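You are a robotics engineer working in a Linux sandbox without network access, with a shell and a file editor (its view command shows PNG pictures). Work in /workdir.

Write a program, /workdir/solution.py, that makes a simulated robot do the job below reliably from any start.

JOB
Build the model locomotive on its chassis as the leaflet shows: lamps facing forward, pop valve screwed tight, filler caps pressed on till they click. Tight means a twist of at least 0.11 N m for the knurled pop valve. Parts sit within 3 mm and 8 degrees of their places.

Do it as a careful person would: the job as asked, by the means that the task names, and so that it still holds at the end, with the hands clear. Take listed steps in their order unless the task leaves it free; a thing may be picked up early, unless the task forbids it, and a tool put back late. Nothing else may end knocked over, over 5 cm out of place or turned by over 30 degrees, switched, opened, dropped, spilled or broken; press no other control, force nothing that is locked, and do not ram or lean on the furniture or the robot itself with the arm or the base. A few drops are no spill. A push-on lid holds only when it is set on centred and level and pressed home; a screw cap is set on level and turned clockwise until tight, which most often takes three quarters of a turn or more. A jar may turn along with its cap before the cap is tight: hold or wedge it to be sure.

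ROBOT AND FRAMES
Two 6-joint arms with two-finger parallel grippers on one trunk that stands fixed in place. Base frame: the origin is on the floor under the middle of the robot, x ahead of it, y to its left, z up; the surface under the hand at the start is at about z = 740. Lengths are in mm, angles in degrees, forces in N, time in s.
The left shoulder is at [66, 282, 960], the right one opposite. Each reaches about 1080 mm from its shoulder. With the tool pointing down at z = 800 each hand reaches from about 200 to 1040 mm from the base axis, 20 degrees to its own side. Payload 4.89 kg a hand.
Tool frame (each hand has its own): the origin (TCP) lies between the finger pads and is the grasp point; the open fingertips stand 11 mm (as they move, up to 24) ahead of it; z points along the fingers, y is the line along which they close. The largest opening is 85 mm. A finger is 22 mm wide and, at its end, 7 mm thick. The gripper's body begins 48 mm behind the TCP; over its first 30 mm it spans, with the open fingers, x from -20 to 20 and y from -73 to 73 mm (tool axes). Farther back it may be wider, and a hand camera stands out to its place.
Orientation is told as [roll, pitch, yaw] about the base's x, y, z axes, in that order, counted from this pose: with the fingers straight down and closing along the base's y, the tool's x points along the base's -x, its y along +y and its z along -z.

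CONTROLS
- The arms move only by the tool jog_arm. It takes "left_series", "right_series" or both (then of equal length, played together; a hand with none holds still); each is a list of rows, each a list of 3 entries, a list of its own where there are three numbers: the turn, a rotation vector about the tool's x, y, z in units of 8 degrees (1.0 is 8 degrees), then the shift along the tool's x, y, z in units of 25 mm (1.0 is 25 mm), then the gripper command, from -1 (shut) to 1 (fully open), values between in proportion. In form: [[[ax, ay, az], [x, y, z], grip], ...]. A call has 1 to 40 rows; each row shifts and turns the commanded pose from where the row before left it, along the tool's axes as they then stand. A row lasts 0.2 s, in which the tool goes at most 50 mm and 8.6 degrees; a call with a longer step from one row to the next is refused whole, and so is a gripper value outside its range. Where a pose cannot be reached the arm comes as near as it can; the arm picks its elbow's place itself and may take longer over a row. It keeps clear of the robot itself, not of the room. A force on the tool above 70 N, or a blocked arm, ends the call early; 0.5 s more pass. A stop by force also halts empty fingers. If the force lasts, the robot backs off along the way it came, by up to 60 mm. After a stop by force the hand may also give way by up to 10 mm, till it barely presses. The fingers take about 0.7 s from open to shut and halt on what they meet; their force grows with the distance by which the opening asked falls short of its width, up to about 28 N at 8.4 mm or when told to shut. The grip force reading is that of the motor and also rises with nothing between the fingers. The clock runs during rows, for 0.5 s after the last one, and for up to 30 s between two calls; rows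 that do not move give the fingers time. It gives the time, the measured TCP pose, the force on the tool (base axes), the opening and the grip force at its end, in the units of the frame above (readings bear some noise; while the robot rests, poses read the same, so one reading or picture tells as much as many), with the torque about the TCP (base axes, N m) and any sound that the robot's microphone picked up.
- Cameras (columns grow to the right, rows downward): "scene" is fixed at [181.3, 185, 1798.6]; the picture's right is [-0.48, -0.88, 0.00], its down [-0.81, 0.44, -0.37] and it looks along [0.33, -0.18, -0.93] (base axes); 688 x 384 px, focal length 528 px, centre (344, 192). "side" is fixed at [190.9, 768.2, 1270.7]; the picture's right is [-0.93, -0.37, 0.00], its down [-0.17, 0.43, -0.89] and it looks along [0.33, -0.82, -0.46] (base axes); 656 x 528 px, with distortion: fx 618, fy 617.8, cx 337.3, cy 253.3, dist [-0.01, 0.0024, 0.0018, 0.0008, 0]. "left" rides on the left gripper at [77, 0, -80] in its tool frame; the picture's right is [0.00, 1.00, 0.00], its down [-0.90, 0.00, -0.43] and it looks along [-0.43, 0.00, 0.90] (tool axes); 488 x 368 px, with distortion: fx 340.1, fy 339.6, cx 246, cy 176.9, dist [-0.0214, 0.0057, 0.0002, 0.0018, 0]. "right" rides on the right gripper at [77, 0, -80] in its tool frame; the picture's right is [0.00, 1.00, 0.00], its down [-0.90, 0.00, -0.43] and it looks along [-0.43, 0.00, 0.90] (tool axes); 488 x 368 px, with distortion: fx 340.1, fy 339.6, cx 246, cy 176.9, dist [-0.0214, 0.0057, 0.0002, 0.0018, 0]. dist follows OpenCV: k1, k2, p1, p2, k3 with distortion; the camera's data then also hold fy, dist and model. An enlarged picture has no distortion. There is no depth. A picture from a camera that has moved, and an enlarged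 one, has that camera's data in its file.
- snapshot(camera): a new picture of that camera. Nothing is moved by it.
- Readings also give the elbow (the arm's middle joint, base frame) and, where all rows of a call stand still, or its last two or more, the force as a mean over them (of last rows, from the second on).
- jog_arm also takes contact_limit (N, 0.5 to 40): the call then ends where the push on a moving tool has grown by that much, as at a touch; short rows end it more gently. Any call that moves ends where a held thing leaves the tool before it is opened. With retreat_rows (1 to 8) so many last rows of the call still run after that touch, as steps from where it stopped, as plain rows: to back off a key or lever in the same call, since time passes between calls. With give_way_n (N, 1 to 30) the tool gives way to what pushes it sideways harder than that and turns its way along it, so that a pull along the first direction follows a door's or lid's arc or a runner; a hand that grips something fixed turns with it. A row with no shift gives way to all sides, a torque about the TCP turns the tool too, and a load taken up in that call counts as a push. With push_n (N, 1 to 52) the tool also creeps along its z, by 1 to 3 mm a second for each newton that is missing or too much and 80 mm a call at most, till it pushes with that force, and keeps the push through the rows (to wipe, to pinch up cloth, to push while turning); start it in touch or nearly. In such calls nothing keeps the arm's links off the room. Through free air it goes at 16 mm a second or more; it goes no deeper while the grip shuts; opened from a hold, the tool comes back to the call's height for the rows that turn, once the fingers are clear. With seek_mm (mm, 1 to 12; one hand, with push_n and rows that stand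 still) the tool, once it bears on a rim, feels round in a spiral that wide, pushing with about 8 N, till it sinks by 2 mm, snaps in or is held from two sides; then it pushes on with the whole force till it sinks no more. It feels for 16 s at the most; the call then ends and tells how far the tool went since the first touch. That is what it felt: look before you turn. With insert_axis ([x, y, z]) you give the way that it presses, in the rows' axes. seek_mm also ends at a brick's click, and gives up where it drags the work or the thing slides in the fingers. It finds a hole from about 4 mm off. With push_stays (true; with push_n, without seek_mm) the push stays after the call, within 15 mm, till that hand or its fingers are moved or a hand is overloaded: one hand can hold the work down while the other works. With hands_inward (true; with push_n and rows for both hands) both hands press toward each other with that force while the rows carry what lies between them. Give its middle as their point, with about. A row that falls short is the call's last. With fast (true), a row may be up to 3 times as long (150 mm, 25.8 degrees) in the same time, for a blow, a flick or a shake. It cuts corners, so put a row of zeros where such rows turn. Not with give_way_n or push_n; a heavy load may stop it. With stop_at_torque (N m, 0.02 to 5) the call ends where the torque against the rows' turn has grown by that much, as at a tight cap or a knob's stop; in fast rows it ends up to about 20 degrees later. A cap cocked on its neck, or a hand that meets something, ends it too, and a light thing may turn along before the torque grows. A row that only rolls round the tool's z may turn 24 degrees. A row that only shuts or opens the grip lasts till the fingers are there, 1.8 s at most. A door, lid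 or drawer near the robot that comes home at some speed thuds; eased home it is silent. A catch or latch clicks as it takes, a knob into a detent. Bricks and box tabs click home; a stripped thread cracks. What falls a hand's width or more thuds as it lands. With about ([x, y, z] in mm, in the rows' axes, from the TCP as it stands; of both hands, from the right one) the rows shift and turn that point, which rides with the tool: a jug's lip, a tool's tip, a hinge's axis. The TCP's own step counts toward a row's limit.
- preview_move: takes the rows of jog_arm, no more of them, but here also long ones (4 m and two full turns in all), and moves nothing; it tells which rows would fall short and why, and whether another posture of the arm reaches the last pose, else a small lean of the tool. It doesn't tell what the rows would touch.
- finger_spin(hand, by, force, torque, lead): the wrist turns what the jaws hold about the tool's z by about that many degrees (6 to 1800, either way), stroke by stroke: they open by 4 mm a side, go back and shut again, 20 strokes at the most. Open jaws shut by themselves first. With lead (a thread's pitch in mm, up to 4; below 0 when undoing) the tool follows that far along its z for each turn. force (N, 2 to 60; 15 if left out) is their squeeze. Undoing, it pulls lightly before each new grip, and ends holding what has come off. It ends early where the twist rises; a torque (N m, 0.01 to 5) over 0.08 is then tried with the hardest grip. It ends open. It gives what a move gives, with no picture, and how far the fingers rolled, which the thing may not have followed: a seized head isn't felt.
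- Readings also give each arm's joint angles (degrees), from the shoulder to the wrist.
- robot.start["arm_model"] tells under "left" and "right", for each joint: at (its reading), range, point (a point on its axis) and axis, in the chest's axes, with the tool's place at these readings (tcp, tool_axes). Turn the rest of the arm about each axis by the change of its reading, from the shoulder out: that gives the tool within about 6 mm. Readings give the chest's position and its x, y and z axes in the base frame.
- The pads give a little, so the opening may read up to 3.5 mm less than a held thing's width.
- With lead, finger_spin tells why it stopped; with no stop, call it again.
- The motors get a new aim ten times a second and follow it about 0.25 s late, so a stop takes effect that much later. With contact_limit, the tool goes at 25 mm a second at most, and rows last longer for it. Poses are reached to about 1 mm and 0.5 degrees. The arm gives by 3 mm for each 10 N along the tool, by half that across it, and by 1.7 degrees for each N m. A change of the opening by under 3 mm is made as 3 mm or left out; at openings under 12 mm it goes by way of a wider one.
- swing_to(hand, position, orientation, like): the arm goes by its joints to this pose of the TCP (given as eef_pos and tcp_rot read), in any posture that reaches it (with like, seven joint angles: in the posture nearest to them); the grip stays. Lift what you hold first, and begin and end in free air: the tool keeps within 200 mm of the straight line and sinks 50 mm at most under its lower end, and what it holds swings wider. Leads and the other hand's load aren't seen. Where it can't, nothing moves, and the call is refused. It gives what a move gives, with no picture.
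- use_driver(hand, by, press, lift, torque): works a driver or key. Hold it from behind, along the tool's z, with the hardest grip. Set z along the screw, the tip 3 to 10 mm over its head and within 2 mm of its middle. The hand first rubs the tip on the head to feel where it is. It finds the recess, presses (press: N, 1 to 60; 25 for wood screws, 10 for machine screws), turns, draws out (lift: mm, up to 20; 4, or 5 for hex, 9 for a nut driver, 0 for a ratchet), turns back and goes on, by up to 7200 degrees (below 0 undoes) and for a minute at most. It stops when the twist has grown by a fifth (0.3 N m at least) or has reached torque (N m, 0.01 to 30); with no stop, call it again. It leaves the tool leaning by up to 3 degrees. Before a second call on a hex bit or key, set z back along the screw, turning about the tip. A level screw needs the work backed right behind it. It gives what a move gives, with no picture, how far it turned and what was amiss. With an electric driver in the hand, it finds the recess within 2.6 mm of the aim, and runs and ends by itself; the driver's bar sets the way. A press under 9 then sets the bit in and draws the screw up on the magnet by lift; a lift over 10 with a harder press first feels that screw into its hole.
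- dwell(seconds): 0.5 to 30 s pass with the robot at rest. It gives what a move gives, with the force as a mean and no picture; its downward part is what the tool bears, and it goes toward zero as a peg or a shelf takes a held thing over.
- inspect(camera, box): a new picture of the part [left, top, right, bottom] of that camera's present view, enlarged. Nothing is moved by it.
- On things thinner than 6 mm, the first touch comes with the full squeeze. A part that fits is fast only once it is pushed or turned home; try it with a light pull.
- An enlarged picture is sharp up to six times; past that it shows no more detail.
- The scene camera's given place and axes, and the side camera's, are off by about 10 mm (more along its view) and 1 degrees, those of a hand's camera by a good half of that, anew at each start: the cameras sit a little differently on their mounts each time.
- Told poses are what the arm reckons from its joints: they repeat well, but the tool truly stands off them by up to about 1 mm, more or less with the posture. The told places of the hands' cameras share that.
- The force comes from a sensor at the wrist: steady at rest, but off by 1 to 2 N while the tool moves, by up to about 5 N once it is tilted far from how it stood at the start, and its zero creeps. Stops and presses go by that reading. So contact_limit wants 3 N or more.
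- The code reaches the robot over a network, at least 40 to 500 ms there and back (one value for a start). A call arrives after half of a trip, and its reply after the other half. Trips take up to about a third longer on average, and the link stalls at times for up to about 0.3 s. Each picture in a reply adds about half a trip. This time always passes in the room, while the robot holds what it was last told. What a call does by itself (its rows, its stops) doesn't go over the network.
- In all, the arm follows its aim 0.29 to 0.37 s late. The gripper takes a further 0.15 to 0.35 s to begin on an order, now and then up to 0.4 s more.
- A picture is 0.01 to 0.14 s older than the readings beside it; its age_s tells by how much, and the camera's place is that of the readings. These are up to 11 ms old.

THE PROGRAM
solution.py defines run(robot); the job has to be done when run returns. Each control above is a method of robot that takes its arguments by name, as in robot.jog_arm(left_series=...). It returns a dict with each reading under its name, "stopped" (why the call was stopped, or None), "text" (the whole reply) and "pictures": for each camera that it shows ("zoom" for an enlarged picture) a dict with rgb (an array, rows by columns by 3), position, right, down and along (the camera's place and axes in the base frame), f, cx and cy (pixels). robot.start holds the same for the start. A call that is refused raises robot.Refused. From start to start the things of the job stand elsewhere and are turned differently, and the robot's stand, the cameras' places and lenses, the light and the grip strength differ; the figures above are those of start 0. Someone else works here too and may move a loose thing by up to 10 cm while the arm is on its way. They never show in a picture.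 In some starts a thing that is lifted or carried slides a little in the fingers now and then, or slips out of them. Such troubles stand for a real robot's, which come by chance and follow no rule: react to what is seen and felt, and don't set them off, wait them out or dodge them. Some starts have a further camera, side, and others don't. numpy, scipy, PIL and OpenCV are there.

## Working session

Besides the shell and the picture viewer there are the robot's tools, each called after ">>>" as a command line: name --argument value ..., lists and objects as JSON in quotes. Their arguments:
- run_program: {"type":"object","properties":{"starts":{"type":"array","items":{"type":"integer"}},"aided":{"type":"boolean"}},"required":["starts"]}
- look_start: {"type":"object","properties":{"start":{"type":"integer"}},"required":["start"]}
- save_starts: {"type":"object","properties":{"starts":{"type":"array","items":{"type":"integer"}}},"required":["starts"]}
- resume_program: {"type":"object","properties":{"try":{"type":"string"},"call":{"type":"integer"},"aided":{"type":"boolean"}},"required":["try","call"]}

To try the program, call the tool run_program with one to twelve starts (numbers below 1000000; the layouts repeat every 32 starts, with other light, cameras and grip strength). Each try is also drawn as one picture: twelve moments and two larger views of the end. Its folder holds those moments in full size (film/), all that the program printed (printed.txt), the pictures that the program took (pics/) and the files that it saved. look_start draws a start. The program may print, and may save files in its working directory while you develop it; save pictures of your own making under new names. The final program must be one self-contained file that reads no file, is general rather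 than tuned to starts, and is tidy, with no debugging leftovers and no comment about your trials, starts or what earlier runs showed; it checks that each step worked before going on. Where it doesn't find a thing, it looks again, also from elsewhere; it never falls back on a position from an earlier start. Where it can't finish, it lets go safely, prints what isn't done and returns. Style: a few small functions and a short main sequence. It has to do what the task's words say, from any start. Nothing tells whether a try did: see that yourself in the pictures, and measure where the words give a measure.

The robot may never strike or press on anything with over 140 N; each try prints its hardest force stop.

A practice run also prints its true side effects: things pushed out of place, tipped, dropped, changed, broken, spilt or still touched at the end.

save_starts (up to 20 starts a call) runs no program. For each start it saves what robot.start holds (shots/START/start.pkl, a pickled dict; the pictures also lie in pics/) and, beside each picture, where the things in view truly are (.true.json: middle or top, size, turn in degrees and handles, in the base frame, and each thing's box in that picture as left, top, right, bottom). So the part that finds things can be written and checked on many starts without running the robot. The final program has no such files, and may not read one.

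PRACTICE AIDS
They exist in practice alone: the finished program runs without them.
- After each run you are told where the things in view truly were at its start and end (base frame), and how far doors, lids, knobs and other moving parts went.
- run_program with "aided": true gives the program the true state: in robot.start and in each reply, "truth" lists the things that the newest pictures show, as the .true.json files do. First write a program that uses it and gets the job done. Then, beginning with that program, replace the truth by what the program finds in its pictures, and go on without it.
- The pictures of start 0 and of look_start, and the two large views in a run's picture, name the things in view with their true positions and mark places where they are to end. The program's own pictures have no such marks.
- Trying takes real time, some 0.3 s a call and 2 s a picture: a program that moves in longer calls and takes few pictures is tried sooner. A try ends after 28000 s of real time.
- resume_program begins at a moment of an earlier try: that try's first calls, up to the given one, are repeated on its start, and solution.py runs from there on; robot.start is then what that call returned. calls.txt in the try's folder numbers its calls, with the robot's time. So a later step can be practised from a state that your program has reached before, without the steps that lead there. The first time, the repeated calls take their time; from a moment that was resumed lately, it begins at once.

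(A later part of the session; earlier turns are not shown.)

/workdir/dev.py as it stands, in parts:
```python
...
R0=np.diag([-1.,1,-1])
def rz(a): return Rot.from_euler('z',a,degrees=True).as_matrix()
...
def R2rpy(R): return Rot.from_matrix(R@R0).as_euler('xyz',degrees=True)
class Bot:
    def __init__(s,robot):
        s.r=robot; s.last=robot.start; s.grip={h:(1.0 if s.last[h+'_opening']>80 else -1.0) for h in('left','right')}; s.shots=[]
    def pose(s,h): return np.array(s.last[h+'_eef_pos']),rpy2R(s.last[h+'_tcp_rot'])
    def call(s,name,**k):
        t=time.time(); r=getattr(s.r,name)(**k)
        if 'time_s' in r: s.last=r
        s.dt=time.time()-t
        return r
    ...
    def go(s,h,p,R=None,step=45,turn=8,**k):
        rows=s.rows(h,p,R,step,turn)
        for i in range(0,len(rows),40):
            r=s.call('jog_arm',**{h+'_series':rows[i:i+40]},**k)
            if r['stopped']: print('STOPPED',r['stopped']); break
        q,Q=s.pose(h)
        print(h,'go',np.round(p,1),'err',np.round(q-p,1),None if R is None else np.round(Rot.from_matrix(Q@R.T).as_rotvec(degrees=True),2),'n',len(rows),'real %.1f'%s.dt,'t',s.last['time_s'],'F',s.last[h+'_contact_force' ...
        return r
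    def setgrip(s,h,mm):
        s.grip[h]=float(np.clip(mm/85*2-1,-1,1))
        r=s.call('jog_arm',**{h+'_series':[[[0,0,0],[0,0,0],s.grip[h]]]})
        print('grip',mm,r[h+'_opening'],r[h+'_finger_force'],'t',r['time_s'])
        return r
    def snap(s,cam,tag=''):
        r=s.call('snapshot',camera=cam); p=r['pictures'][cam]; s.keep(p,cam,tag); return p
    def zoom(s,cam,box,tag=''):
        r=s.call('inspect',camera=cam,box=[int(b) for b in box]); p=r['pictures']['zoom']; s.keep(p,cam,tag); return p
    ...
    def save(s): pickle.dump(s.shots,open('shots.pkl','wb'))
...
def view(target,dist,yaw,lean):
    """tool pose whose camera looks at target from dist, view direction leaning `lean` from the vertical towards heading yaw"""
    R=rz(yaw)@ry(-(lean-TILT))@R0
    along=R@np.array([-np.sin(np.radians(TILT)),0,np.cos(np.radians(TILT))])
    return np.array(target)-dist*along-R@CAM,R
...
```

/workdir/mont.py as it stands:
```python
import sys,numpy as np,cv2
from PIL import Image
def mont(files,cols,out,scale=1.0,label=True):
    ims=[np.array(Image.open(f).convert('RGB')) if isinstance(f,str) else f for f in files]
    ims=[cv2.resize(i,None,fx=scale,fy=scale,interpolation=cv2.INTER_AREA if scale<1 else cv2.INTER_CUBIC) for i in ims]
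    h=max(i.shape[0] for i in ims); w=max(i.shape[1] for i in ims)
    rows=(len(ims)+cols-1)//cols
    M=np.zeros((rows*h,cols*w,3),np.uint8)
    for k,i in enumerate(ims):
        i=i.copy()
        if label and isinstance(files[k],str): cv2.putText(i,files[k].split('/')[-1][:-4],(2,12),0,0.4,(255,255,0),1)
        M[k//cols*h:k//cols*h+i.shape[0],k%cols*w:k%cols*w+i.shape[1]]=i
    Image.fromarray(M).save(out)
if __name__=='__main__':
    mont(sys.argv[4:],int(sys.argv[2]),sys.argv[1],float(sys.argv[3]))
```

View /workdir/v/a.png

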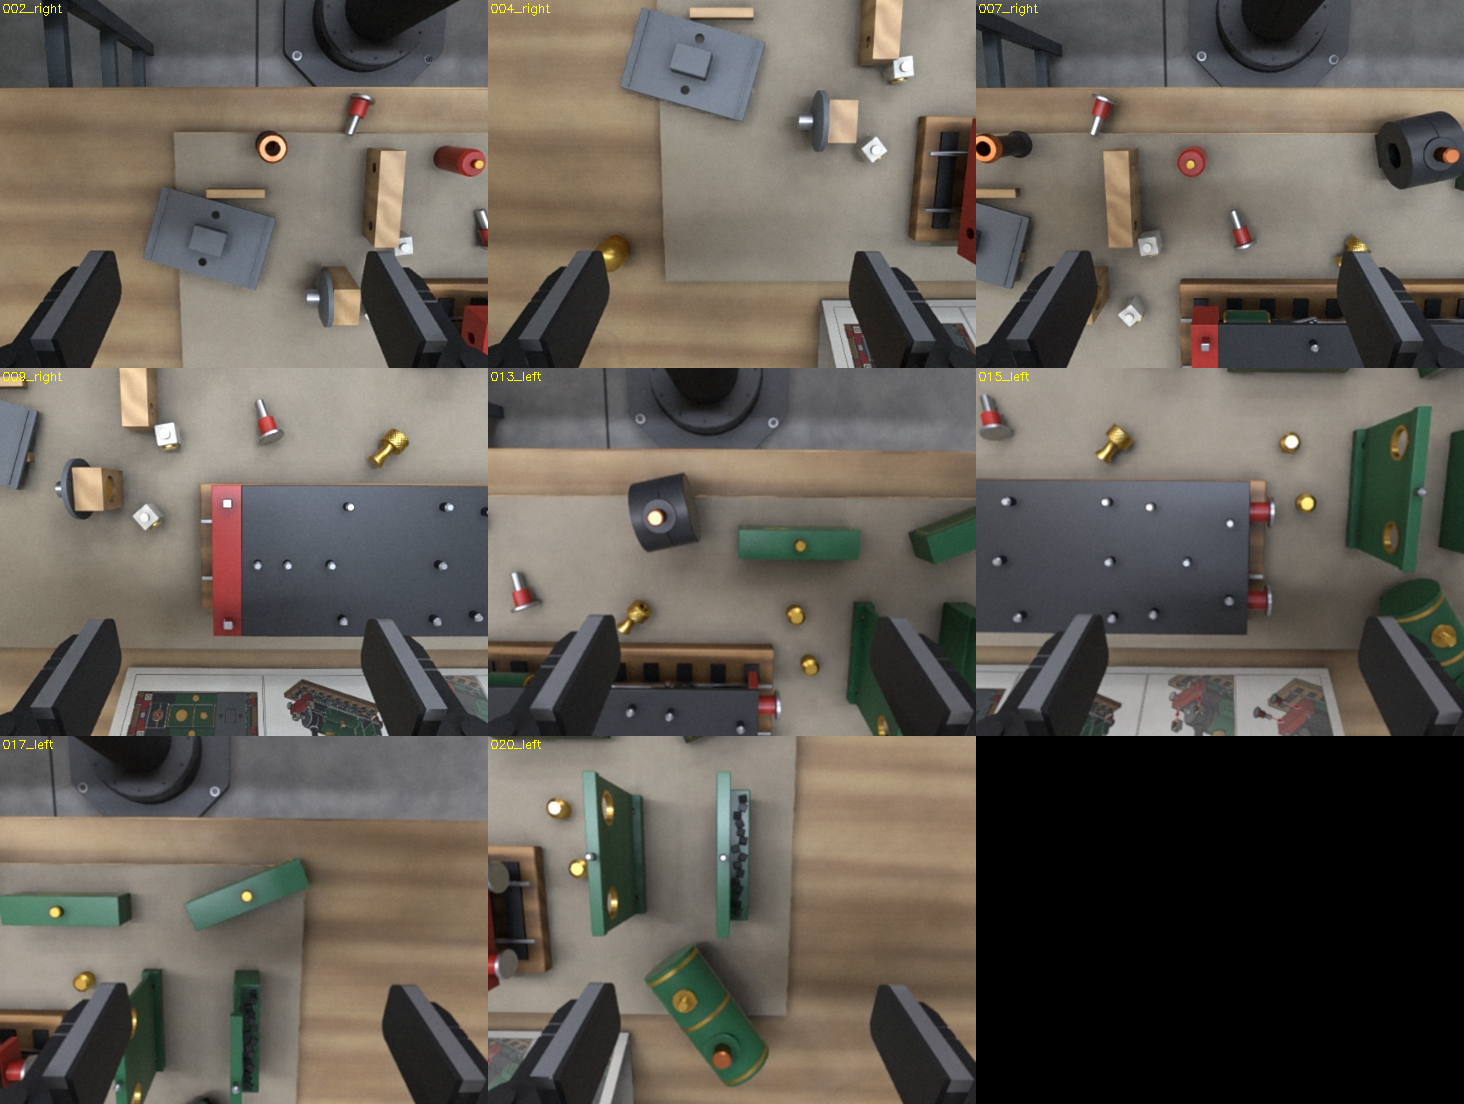

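```bash
cd /workdir; python3 -c "
import json,collections
T=collections.defaultdict(list)
for s in range(16):
    d=json.load(open(f'shots/{s}/pics/000_scene.true.json'))
    for t in d['things']: T[t['name']].append((s,t))
for n,l in T.items():
    print(n,l[0][1]['size'],' '.join(f\"{s}:{t['tilt']}/{t['centre'][2]:.0f}\" for s,t in l))
print([ (s,t['centre'][:2],t['yaw']) for s,t in T['cab front']])
"
cat > solution.py <<'EOF'
import sys; sys.path.insert(0,'/workdir')
from dev import *
def look(b,h,c,size,yaw,lean,tag,dist=260):
    p,R=view(c,dist,yaw,lean)
    b.go(h,p,R)
    w=size*340/dist/2
    b.zoom(h,[246-w*1.33,177-w,246+w*1.33,177+w],tag)
def run(robot):
    b=Bot(robot)
    for n,c,size in [('door',[430,-258,777],75),('roof',[383,-362,763],130),('chim',[300,-309,772],62),('dome',[550,-440,760],62),('gas',[312,-153,771],62),('buf1',[276,-235,752],62),('buf2',[374,-114,757],62),('lamp1',[454,-211,761],62),('lamp2',[388,-193,761],62),('smoke',[302,24,786],100),('valve',[390,-20,758],62)]:
        for yaw,lean in ((0,0),(50,50),(120,50) if n not in('smoke','valve') else (-20,50)):
            look(b,'right',c,size,yaw,lean,n)
        b.go('right',b.pose('right')[0]+[0,0,60])
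    b.go('right',[500,-400,1050],R0)
    for n,c,size in [('cap',[395,131,755],62),('tank',[327,127,767],100),('boiler',[561,256,785],130),('front',[433,192,797],140),('bunker',[433,277,797],140)]:
        for yaw,lean in ((0,0),(-50,45),(50,45)):
            look(b,'left',c,size,yaw,lean,n,290)
        b.go('left',b.pose('left')[0]+[0,0,60])
    b.save()
EOF
```

```text
side tank [96.0, 24.0, 36.0] 0:0/758 0:15/765 1:0/767 1:0/767 2:0/767 2:0/767 3:0/767 3:0/767 4:0/767 4:0/767 5:6/763 5:0/767 6:7/764 6:0/767 7:0/767 7:0/767 8:0/767 8:19/766 9:0/758 9:0/767 10:0/758 10:0/767 11:6/763 11:0/767 12:0/767 12:0/767 13:0/767 13:0/767 14:0/767 14:0/767 15:0/767 15:0/767
green boiler [110.0, 48.0, 72.0] 0:0/785 1:0/776 2:0/785 3:0/785 4:0/776 5:10/783 6:0/785 7:0/785 8:0/785 9:0/785 10:0/785 11:0/785 12:0/785 13:0/776 14:0/785 15:0/785
black smokebox [40.0, 54.0, 74.0] 0:0/786 1:0/786 2:0/786 3:0/786 4:0/786 5:0/786 6:0/786 7:0/786 8:0/786 9:0/786 10:0/786 11:0/786 12:0/786 13:0/786 14:0/786 15:0/786
smokebox door [39.0, 48.0, 48.0] 0:42/768 1:59/768 2:1/777 3:41/768 4:1/777 5:1/777 6:1/777 7:63/768 8:23/771 9:1/777 10:81/761 11:1/777 12:60/768 13:10/773 14:1/777 15:61/768
copper capped chimney [24.0, 24.0, 46.0] 0:0/772 1:0/772 2:0/763 3:0/763 4:0/763 5:0/763 6:0/763 7:0/772 8:0/763 9:0/772 10:0/763 11:0/772 12:0/772 13:90/752 14:0/772 15:0/763
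brass dome [28.0, 28.0, 31.0] 0:0/755 1:0/764 2:0/755 3:0/764 4:0/755 5:95/754 6:0/764 7:0/755 8:0/755 9:0/755 10:0/755 11:0/755 12:21/759 13:0/755 14:0/755 15:0/764
red gas tank [22.0, 22.0, 45.0] 0:90/751 1:0/771 2:0/771 3:0/771 4:90/751 5:0/771 6:0/771 7:90/751 8:0/771 9:0/771 10:0/771 11:0/771 12:0/771 13:0/771 14:0/771 15:0/771
cab front [16.0, 98.0, 97.0] 0:0/797 1:0/797 2:0/797 3:0/797 4:0/797 5:0/797 6:0/797 7:0/797 8:0/797 9:0/797 10:0/797 11:0/797 12:0/797 13:0/797 14:0/797 15:0/797
coal bunker [22.0, 98.0, 97.0] 0:0/797 1:0/797 2:0/797 3:0/797 4:0/797 5:0/797 6:0/797 7:0/797 8:0/797 9:0/797 10:0/797 11:0/797 12:0/797 13:0/797 14:0/797 15:0/797
cab roof [68.0, 106.0, 16.0] 0:7/753 1:14/759 2:11/758 3:14/758 4:0/765 5:14/763 6:0/748 7:15/762 8:12/761 9:9/761 10:12/759 11:14/760 12:6/754 13:10/758 14:8/763 15:0/748
front buffer [34.0, 22.0, 22.0] 0:17/756 0:27/757 1:28/757 1:150/747 2:22/757 2:35/757 3:13/757 3:17/756 4:17/756 4:14/757 5:13/757 5:24/757 6:13/757 6:17/756 7:23/757 7:17/756 8:17/756 8:35/753 9:13/756 9:13/756 10:17/757 10:17/756 11:14/757 11:101/747 12:13/757 12:28/757 13:17/757 13:22/755 14:124/752 14:26/757 15:37/746 15:17/756
white head lamp [18.0, 16.0, 24.0] 0:0/761 0:0/761 1:90/749 1:0/761 2:0/761 2:0/761 3:0/761 3:0/761 4:0/761 4:0/761 5:0/761 5:0/761 6:0/761 6:0/761 7:0/761 7:0/761 8:0/761 8:0/761 9:0/761 9:0/761 10:0/761 10:0/761 11:0/761 11:0/761 12:90/748 12:0/761 13:90/749 13:0/761 14:0/761 14:0/761 15:0/761 15:0/761
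tank filler cap [16.0, 16.0, 13.0] 0:0/755 1:0/755 2:0/755 3:0/755 4:0/755 5:0/755 6:0/755 7:0/755 8:0/755 9:0/755 10:0/755 11:0/755 12:0/755 13:0/755 14:0/755 15:0/755
[(0, [533.0, 142.0], -90.0), (1, [595.0, 159.0], -45.0), (2, [595.0, 159.0], -45.0), (3, [383.0, 142.0], -90.0), (4, [533.0, 192.0], -90.0), (5, [583.0, 142.0], -90.0), (6, [533.0, 142.0], -90.0), (7, [595.0, 159.0], -45.0), (8, [533.0, 192.0], -90.0), (9, [583.0, 142.0], -90.0), (10, [533.0, 142.0], -90.0), (11, [633.0, 242.0], -90.0), (12, [595.0, 159.0], -45.0), (13, [633.0, 292.0], -90.0), (14, [433.0, 192.0], -90.0), (15, [583.0, 192.0], -90.0)]
```

>>> run_program --starts '[14]'

```text
start 14: the program ran to its end; ended at 164 s after 113 calls; force stops 0; side effects: none; picture: runs/005_start14/film.png
truly, at the start (base frame, mm): side tank middle [313.0, 276.0, 767.0], turned -67.0 degrees; side tank middle [327.0, 127.0, 767.0], turned -90.0 degrees; green boiler middle [561.0, 256.0, 785.0], turned 35.0 degrees; black smokebox middle [302.0, 24.0, 786.0], turned -78.0 degrees; smokebox door middle [430.0, -258.0, 777.0], turned -90.0 degrees; copper capped chimney middle [300.0, -309.0, 772.0], turned -79.0 degrees; brass dome middle [550.0, -440.0, 755.0], turned 20.0 degrees; red gas tank middle [312.0, -153.0, 771.0], turned -17.0 degrees; cab front middle [433.0, 192.0, 797.0], turned -90.0 degrees; coal bunker middle [433.0, 277.0, 797.0], turned -90.0 degrees; cab roof middle [383.0, -362.0, 763.0], turned -16.0 degrees; front buffer middle [276.0, -235.0, 752.0], turned 160.0 degrees; white head lamp middle [454.0, -211.0, 761.0], turned 40.0 degrees; front buffer middle [374.0, -114.0, 757.0], turned 19.0 degrees; white head lamp middle [388.0, -193.0, 761.0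], turned 9.0 degrees; tank filler cap middle [395.0, 131.0, 755.0], turned 46.0 degrees
truly, at the end (base frame, mm): side tank middle [313.0, 276.0, 767.0], turned -67.0 degrees; side tank middle [327.0, 127.0, 767.0], turned -90.0 degrees; green boiler middle [561.0, 256.0, 785.0], turned 35.0 degrees; black smokebox middle [302.0, 24.0, 786.0], turned -78.0 degrees; smokebox door middle [430.0, -258.0, 777.0], turned -90.0 degrees; copper capped chimney middle [300.0, -309.0, 772.0], turned -79.0 degrees; brass dome middle [550.0, -440.0, 755.0], turned 20.0 degrees; red gas tank middle [312.0, -153.0, 771.0], turned -17.0 degrees; cab front middle [433.0, 192.0, 797.0], turned -90.0 degrees; coal bunker middle [433.0, 277.0, 797.0], turned -90.0 degrees; cab roof middle [383.0, -362.0, 763.0], turned -16.0 degrees; front buffer middle [276.0, -235.0, 752.0], turned 160.0 degrees; white head lamp middle [454.0, -211.0, 761.0], turned 40.0 degrees; front buffer middle [374.0, -114.0, 757.0], turned 19.0 degrees; white head lamp middle [388.0, -193.0, 761.0], turned 9.0 degrees; tank filler cap middle [395.0, 131.0, 755.0], turned 46.0 degrees
3.4 F [0.6, -0.4, -1.2] J [47.5, 2.0, 0.0, 115.6, 115.2, 109.4, 98.0]
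left go [362.2 127.  951.7] err [ 0.8 -0.1 -0.4] [ 0.09  0.2  -0.04] n 9 real 0.7 t 126.1 F [0.2, 0.9, -0.1] J [20.3, 5.5, 0.0, 110.6, 91.8, 81.5, 18.4]
left go [259.1 208.  922.5] err [-0.1 -0.5  0.2] [ 0. -0.  0.] n 9 real 0.7 t 128.9 F [-0.6, 0.0, -1.2] J [6.0, -45.8, 0.0, 155.2, 123.8, 76.5, -42.3]
left go [259.1  46.  922.5] err [ 0.1 -0.   0.1] [0.06 0.07 0.13] n 13 real 0.8 t 132.4 F [0.4, -0.1, -1.0] J [54.5, 2.7, 0.0, 122.3, 119.8, 108.9, 105.5]
left go [259.2  46.  982.6] err [-0.4  0.6 -0.3] None n 2 real 0.3 t 133.7 F [0.0, -0.1, -1.7] J [54.4, -2.1, 0.0, 117.0, 109.8, 108.8, 105.3]
left go [596.2 256.  969.7] err [ 0.5 -1.5  1.2] [-0.18 -0.2  -0.21] n 9 real 0.6 t 136.3 F [0.3, 0.7, 0.5] J [2.8, 25.2, 0.0, 81.5, 81.5, 88.7, 2.2]
left go [493.1 337.  940.5] err [-0.4 -0.3 -0. ] [ 0.33 -0.09  0.  ] n 9 real 0.6 t 139.0 F [0.8, 0.5, -0.7] J [-17.2, -8.6, 0.0, 133.7, 133.1, 72.3, -66.0]
left go [493.1 175.  940.5] err [0.6 0.1 1. ] [-0.06 -0.07  0.27] n 13 real 0.8 t 142.5 F [0.9, 0.2, -1.3] J [22.9, 6.6, 0.0, 118.1, 130.6, 108.7, 72.2]
left go [ 493.7  175.1 1001.5] err [-0.5  0.3  0. ] None n 2 real 0.3 t 143.8 F [0.1, -0.1, -2.2] J [22.9, 2.1, 0.0, 112.9, 121.0, 108.5, 72.0]
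left go [468.2 192.  981.7] err [0.3 0.5 0.5] [-0.18 -0.1   0.19] n 9 real 0.7 t 146.4 F [1.0, 1.3, 0.7] J [10.0, 11.4, 0.0, 98.5, 85.0, 85.5, 9.2]
left go [365.1 273.  952.5] err [ 0.3  0.  -0. ] [ 0.06 -0.07 -0.17] n 9 real 0.6 t 149.1 F [-0.6, -0.1, -0.8] J [-11.5, -32.3, 0.0, 145.7, 123.0, 72.9, -60.3]
left go [365.1 111.  952.5] err [-0.4 -0.2  0.1] [ 0.26  0.15 -0.1 ] n 13 real 0.9 t 152.6 F [-0.1, 0.4, -1.2] J [38.5, -0.6, 0.0, 122.1, 121.7, 109.7, 88.4]
left go [ 364.7  110.8 1012.6] err [-0.2  0.3 -0.7] None n 2 real 0.3 t 153.9 F [-0.2, 0.2, -0.8] J [38.4, -4.8, 0.0, 116.4, 111.9, 109.6, 88.2]
left go [468.2 277.  981.7] err [-0.4  0.   0.3] [-0.27 -0.    0.23] n 9 real 0.6 t 156.5 F [-0.1, 0.1, -0.3] J [0.8, 7.6, 0.0, 103.0, 85.2, 89.3, 0.8]
left go [365.1 358.  952.5] err [0.  0.  0.1] [ 0.1  -0.28  0.  ] n 9 real 0.6 t 159.2 F [-0.3, 0.0, -0.6] J [-32.1, -37.6, 0.0, 145.7, 111.2, 70.6, -81.6]
left go [365.1 196.  952.5] err [ 0.4 -0.1 -0.1] [ 0.4   0.16 -0.27] n 13 real 0.8 t 162.7 F [0.3, -0.3, -1.5] J [28.1, -10.1, 0.0, 131.7, 125.5, 109.4, 77.1]
left go [ 365.5  195.9 1012.4] err [ 0.   1.2 -0.3] None n 2 real 0.3 t 164.1 F [-0.2, 0.0, -0.8] J [27.6, -15.0, 0.0, 125.5, 114.7, 108.8, 77.1]
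```

```bash
cd /workdir; sed -i 's/^class Bot:/import builtins\n_log=None\ndef print(*a):\n    global _log\n    if _log is None: _log=open("log.txt","w")\n    builtins.print(*a,file=_log,flush=True)\nclass Bot:/' dev.py; F=($(ls runs/005_start14/pics/*zoom.png)); python3 mont.py v/a.png 3 1 ${F[@]:0:12}; python3 mont.py v/b.png 3 1 ${F[@]:12:12}; python3 mont.py v/c.png 3 1 ${F[@]:24:12}; python3 mont.py v/d.png 3 1 ${F[@]:36:12}; grep -n STOP runs/005_start14/printed.txt
```

```text
(no output)
```

View /workdir/v/a.png

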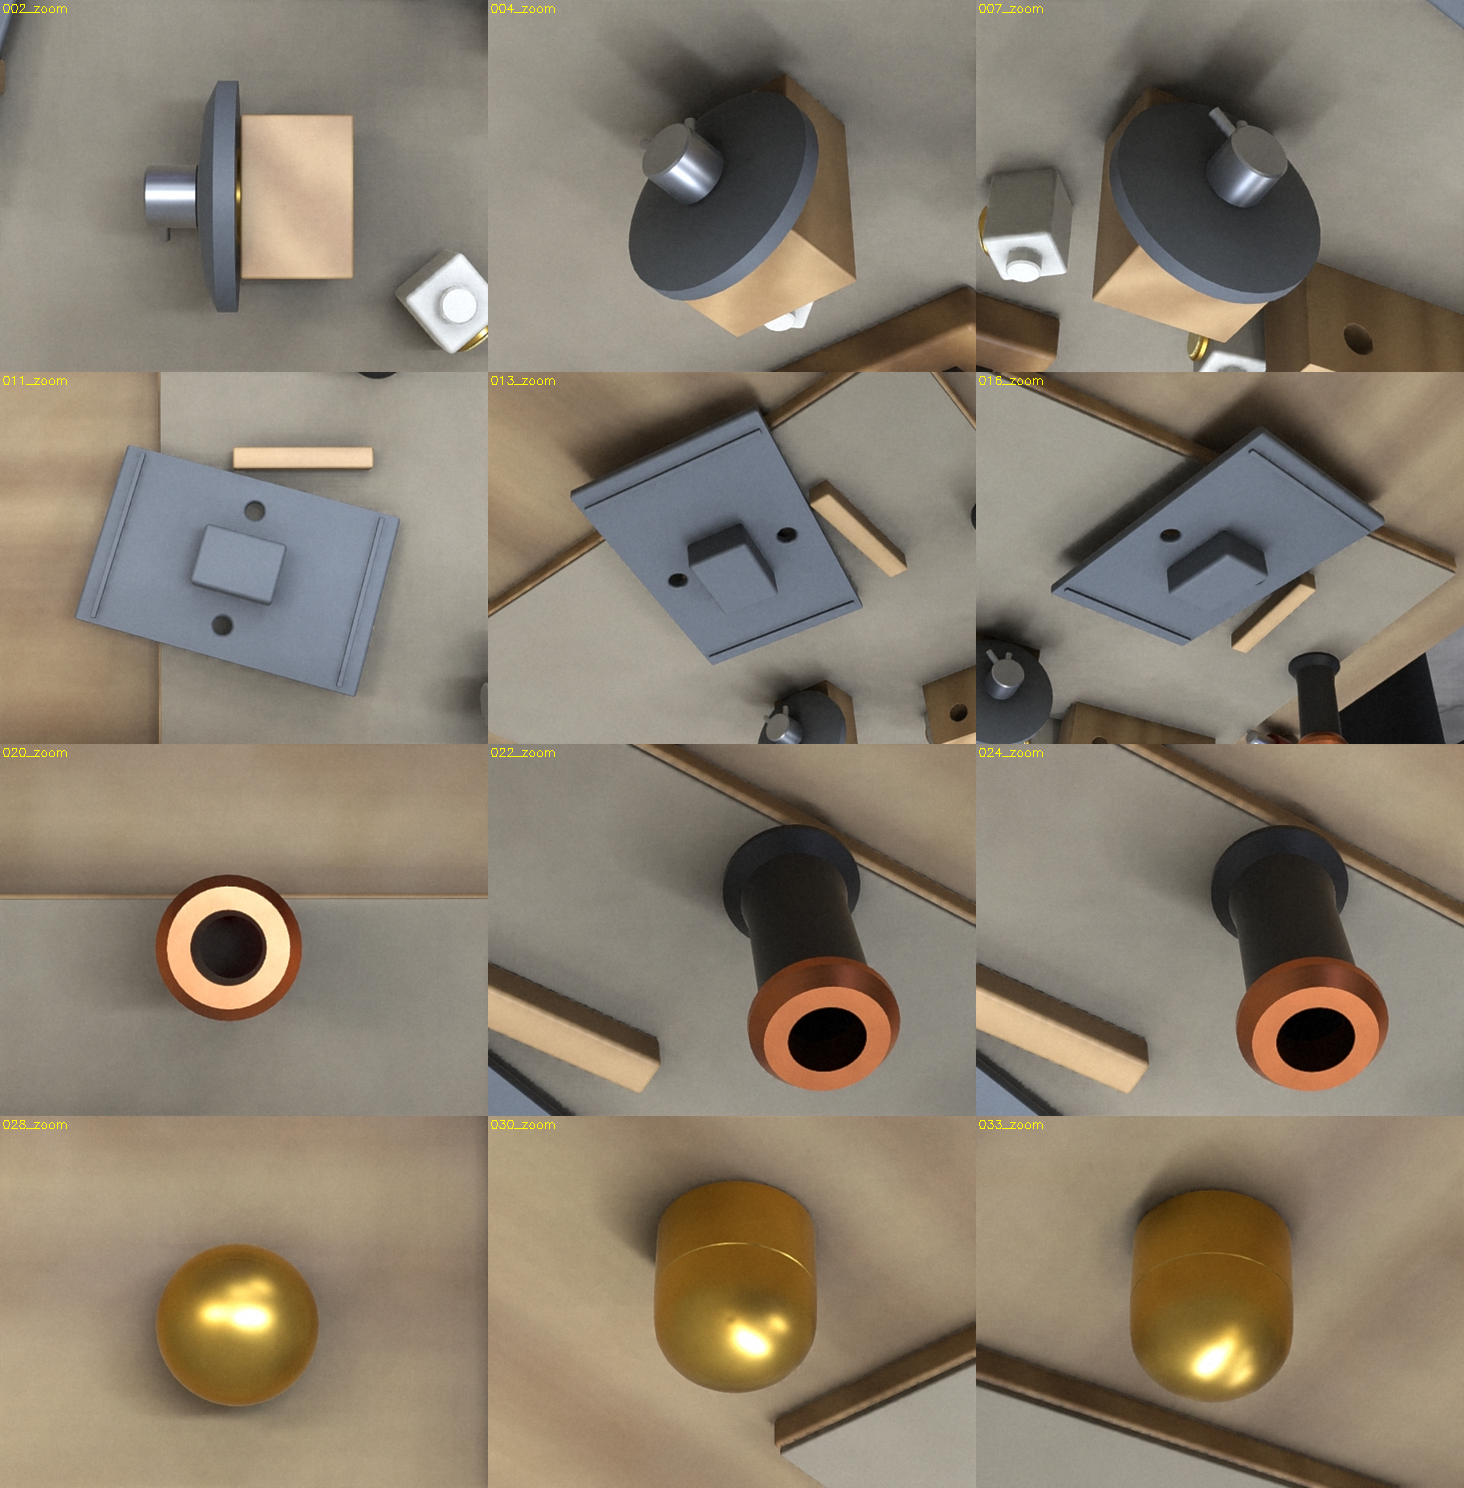

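View /workdir/v/b.png

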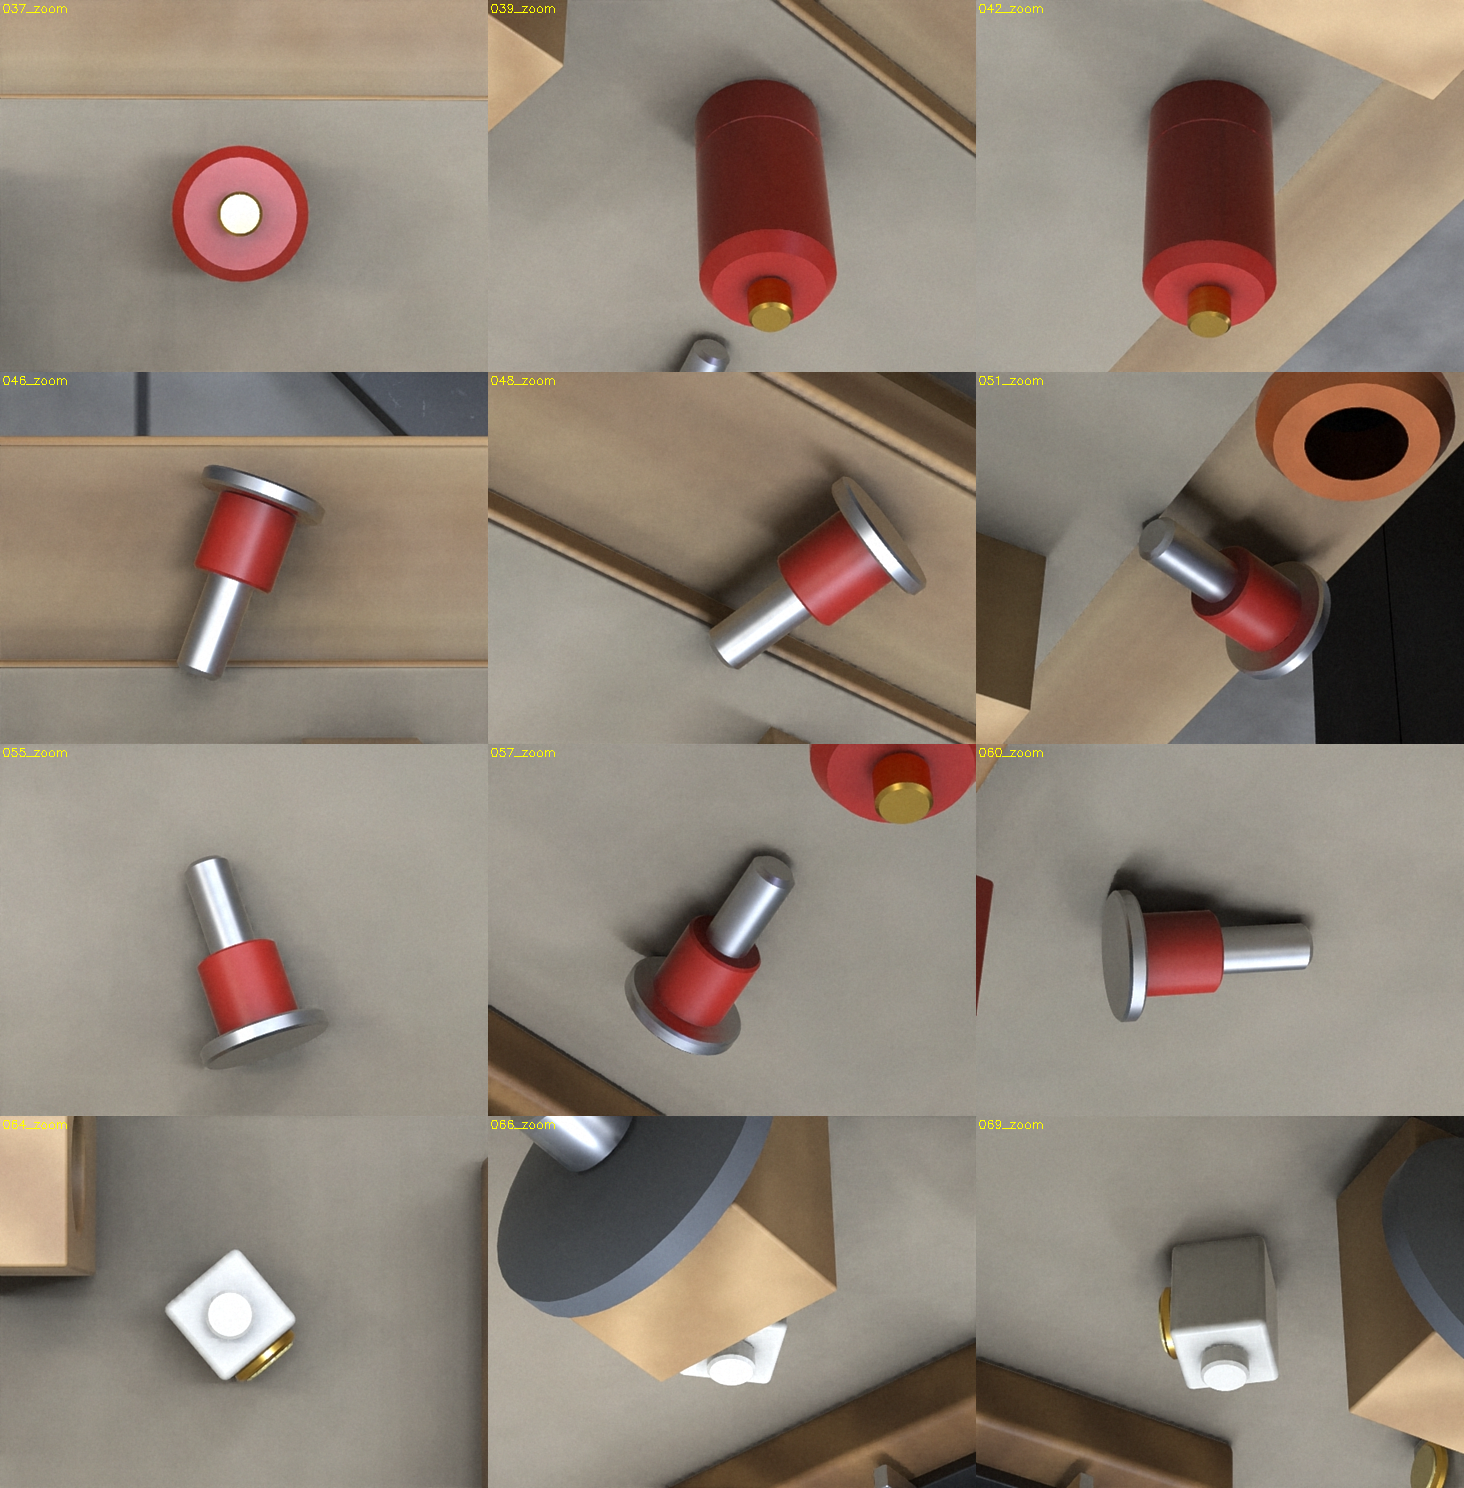

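View /workdir/v/c.png

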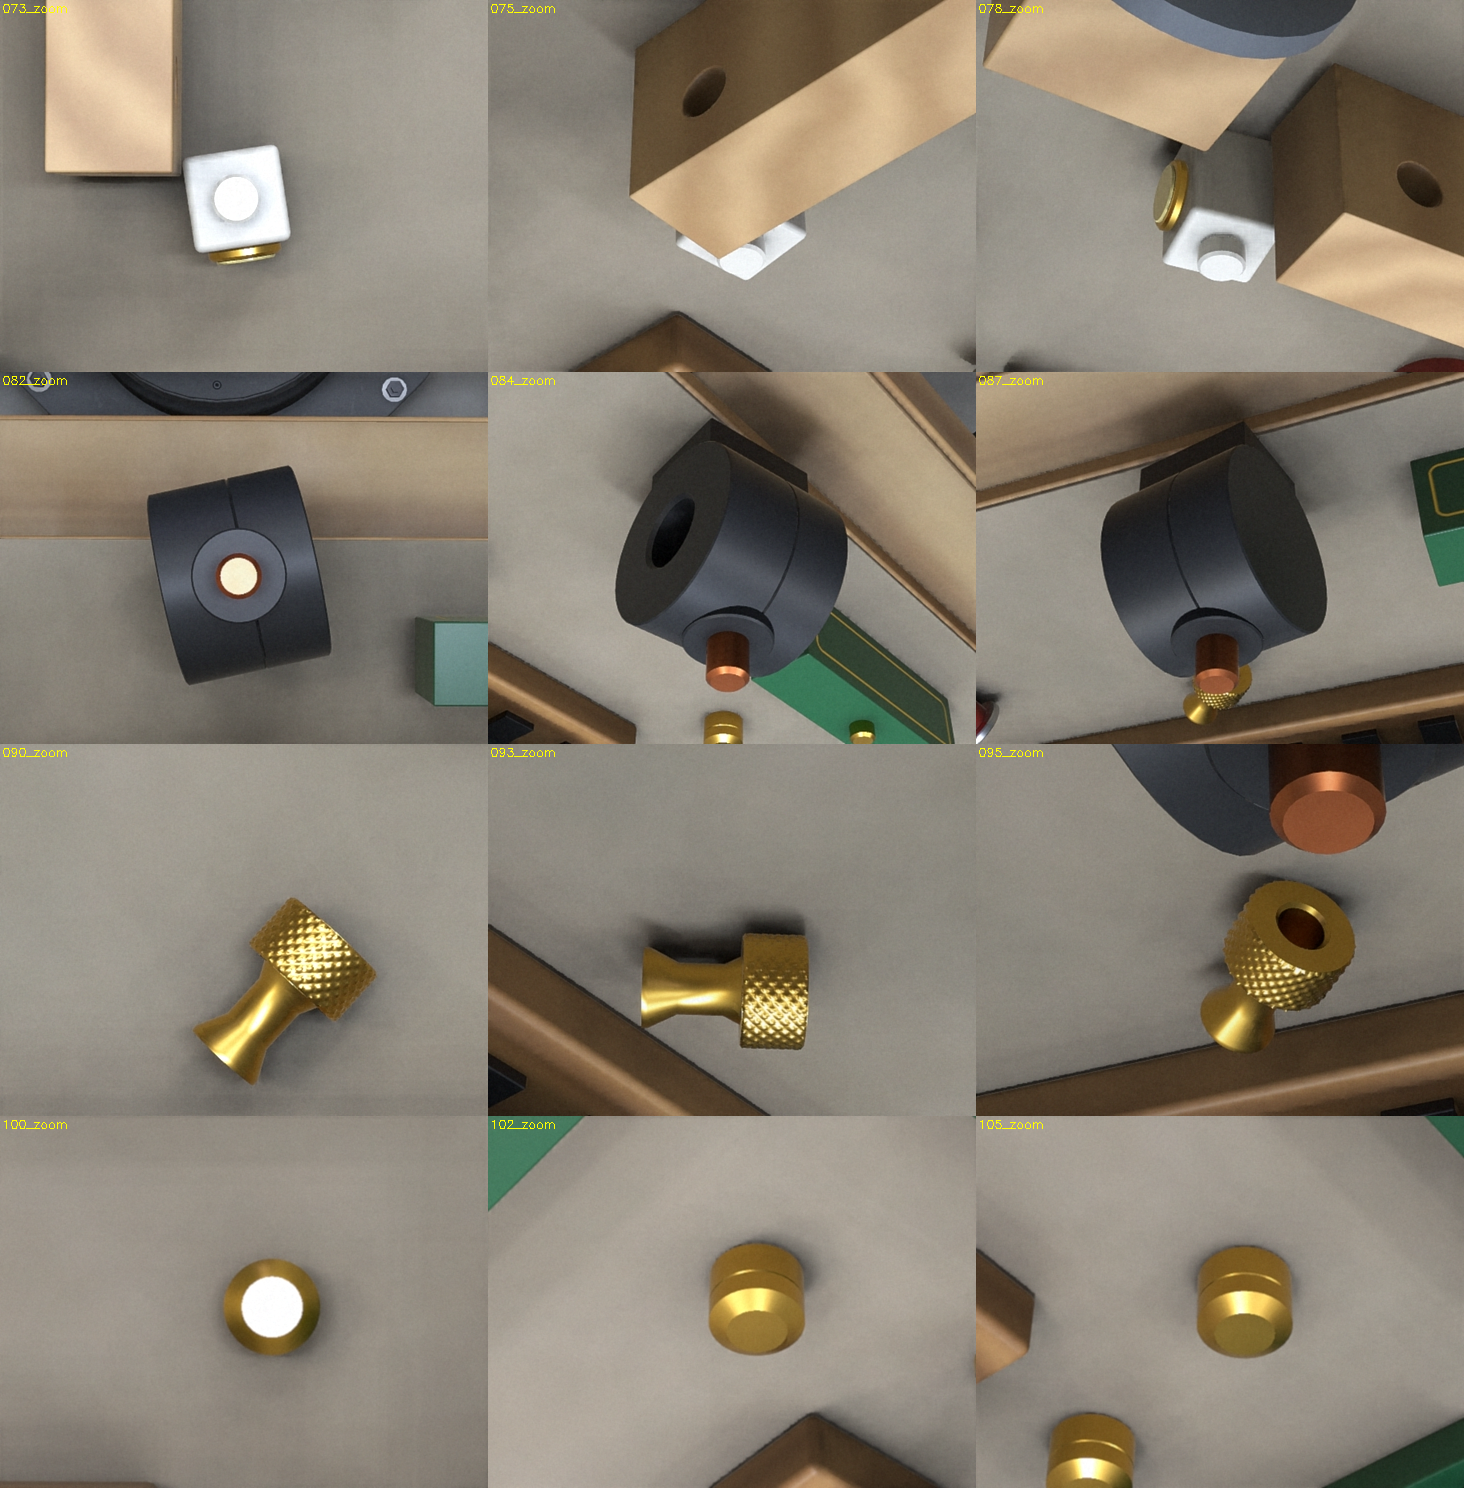

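View /workdir/v/d.png

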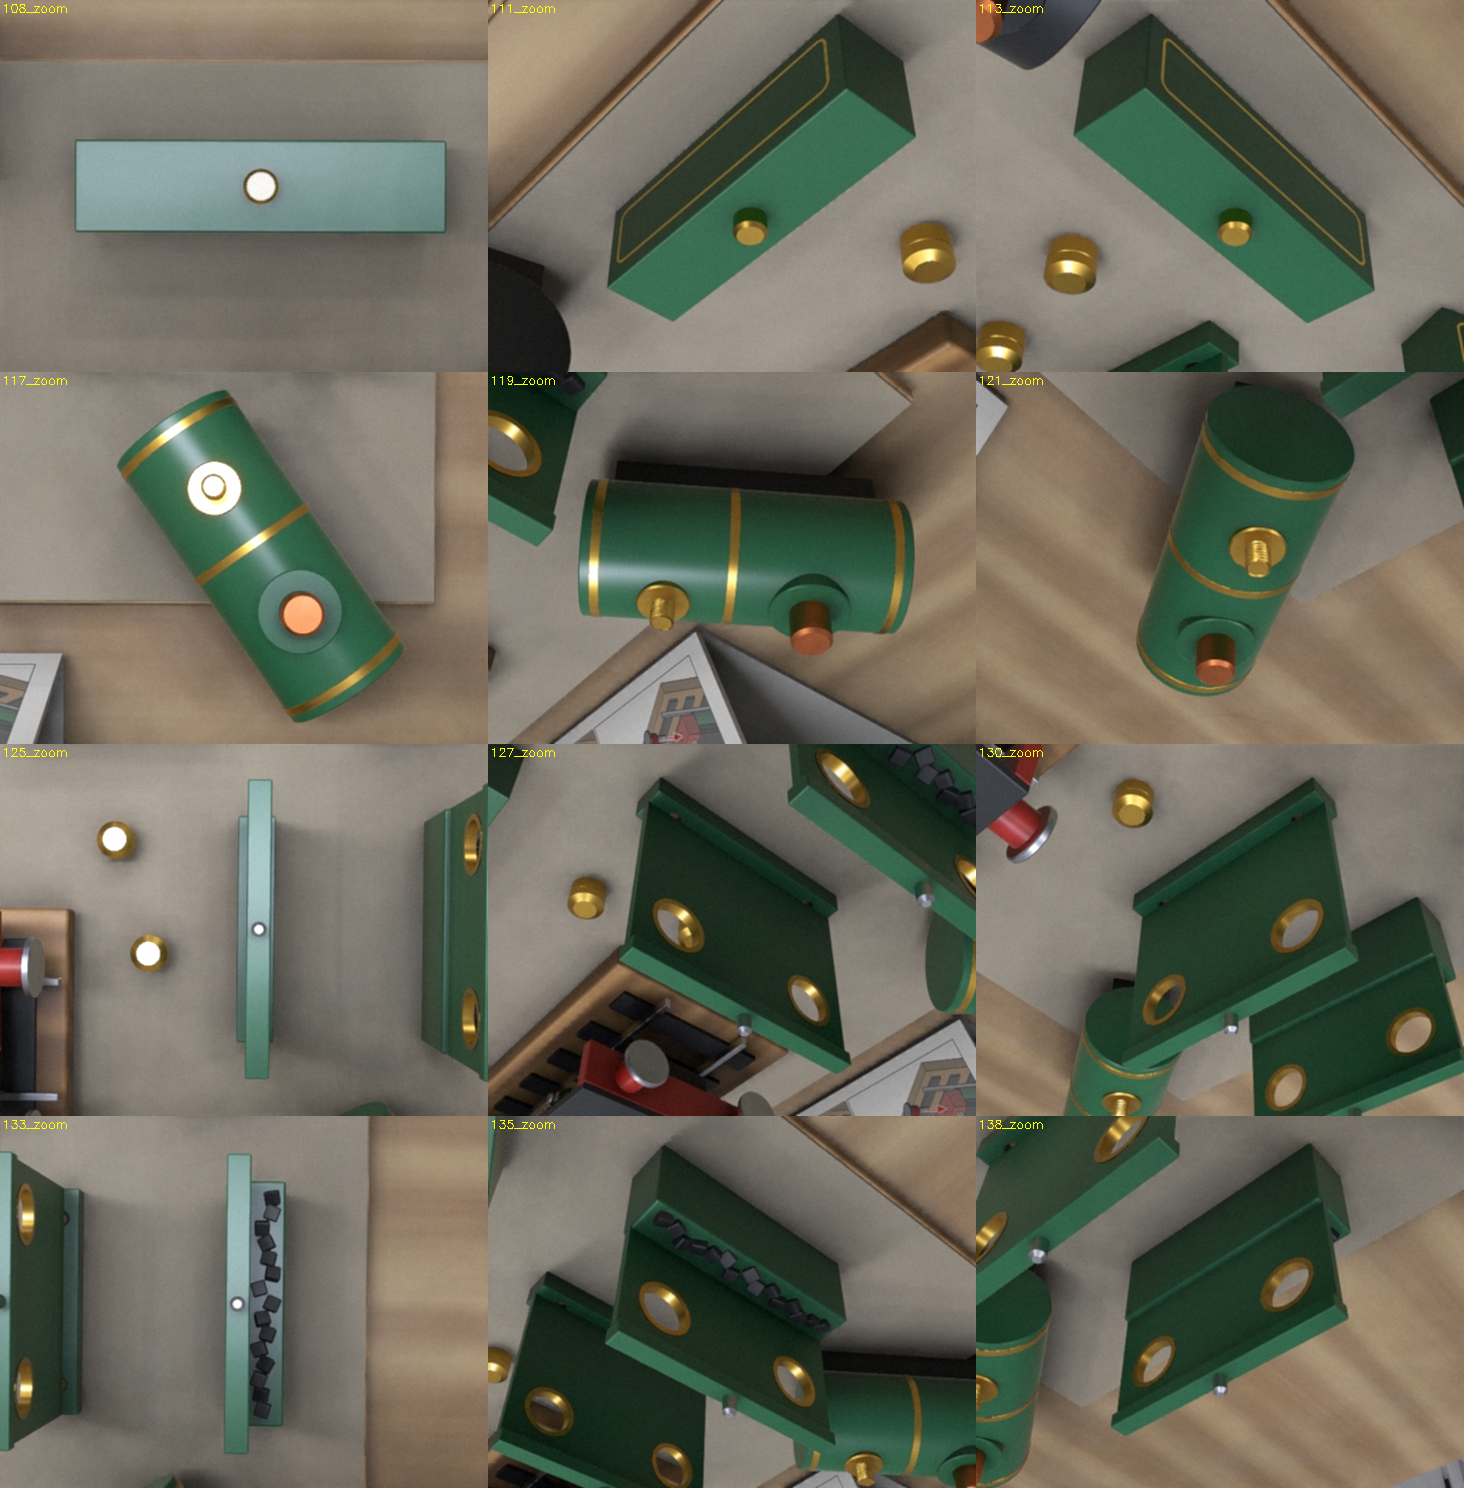

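```bash
cd /workdir; cat > solution.py <<'EOF'
import sys; sys.path.insert(0,'/workdir')
from dev import *
def look(b,h,c,size,yaw,lean,tag,dist=260):
    p,R=view(c,dist,yaw,lean)
    b.go(h,p,R)
    w=size*340/dist/2
    b.zoom(h,[246-w*1.33,177-w,246+w*1.33,177+w],tag)
def run(robot):
    b=Bot(robot)
    C=[483,-35,800]
    for h,s in (('right',1),('left',-1)):
        b.setgrip(h,0)
        for yaw,lean in ((0,0),(0,25),(0,45),(45,25),(90,25),(90,45),(90,5),(-45,25),(-90,20),(-45,45)):
            look(b,h,C,230,yaw*s,lean,'ch',300)
        if h=='right':
            look(b,h,[483,-160,790],100,30,60,'front',260)
            look(b,h,[483,-160,790],100,85,70,'front',260)
            look(b,h,[483,-140,800],100,85,30,'front',260)
            look(b,h,[483,-35,780],200,0,70,'side',260)
        else:
            look(b,h,[483,60,800],110,-30,45,'rear',260)
            look(b,h,[483,90,780],110,-85,55,'rear',260)
        b.go(h,[400,-330*s,1000],R0)
    # gripper portraits
    b.go('right',[430,-100,930],R0)
    for op in (85,40,0):
        b.setgrip('right',op); b.snap('right','fingers')
    for yaw in (0,90):
        b.go('right',[430,-100,930],rz(yaw)@R0)
        look(b,'left',[430,-100,1000],340,-90,90,'grip',380)
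        for op in (85,30):
            b.setgrip('right',op); b.zoom('left',[100,60,392,330],'grip')
    b.save()
EOF
```

```text
(no output)
```

>>> run_program --starts '[14]'

```text
start 14: the program ran to its end; ended at 95 s after 77 calls; force stops 0; side effects: none; picture: runs/006_start14/film.png
truly, at the start (base frame, mm): side tank middle [313.0, 276.0, 767.0], turned -67.0 degrees; side tank middle [327.0, 127.0, 767.0], turned -90.0 degrees; green boiler middle [561.0, 256.0, 785.0], turned 35.0 degrees; black smokebox middle [302.0, 24.0, 786.0], turned -78.0 degrees; smokebox door middle [430.0, -258.0, 777.0], turned -90.0 degrees; copper capped chimney middle [300.0, -309.0, 772.0], turned -79.0 degrees; brass dome middle [550.0, -440.0, 755.0], turned 20.0 degrees; red gas tank middle [312.0, -153.0, 771.0], turned -17.0 degrees; cab front middle [433.0, 192.0, 797.0], turned -90.0 degrees; coal bunker middle [433.0, 277.0, 797.0], turned -90.0 degrees; cab roof middle [383.0, -362.0, 763.0], turned -16.0 degrees; front buffer middle [276.0, -235.0, 752.0], turned 160.0 degrees; white head lamp middle [454.0, -211.0, 761.0], turned 40.0 degrees; front buffer middle [374.0, -114.0, 757.0], turned 19.0 degrees; white head lamp middle [388.0, -193.0, 761.0], turned 9.0 degrees; tank filler cap middle [395.0, 131.0, 755.0], turned 46.0 degrees
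truly, at the end (base frame, mm): side tank middle [313.0, 276.0, 767.0], turned -67.0 degrees; side tank middle [327.0, 127.0, 767.0], turned -90.0 degrees; green boiler middle [561.0, 256.0, 785.0], turned 35.0 degrees; black smokebox middle [302.0, 24.0, 786.0], turned -78.0 degrees; smokebox door middle [430.0, -258.0, 777.0], turned -90.0 degrees; copper capped chimney middle [300.0, -309.0, 772.0], turned -79.0 degrees; brass dome middle [550.0, -440.0, 755.0], turned 20.0 degrees; red gas tank middle [312.0, -153.0, 771.0], turned -17.0 degrees; cab front middle [433.0, 192.0, 797.0], turned -90.0 degrees; coal bunker middle [433.0, 277.0, 797.0], turned -90.0 degrees; cab roof middle [383.0, -362.0, 763.0], turned -16.0 degrees; front buffer middle [276.0, -235.0, 752.0], turned 160.0 degrees; front buffer middle [374.0, -114.0, 757.0], turned 19.0 degrees; white head lamp middle [388.0, -193.0, 761.0], turned 9.0 degrees; tank filler cap middle [395.0, 131.0, 755.0], turned 46.0 degrees; tank filler cap middle [444.0, 146.0, 755.0], turned -76.0 degrees
```

```bash
cd /workdir; grep STOP runs/006_start14/log.txt; F=($(ls runs/006_start14/pics/*.png | grep -v 000_)); echo ${#F[@]}; python3 mont.py v/a.png 3 1 ${F[0]} ${F[2]} ${F[5]} ${F[@]:10:4} ${F[@]:24:2}; python3 mont.py v/b.png 3 1 ${F[@]:26:9}
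```

```text
35
```

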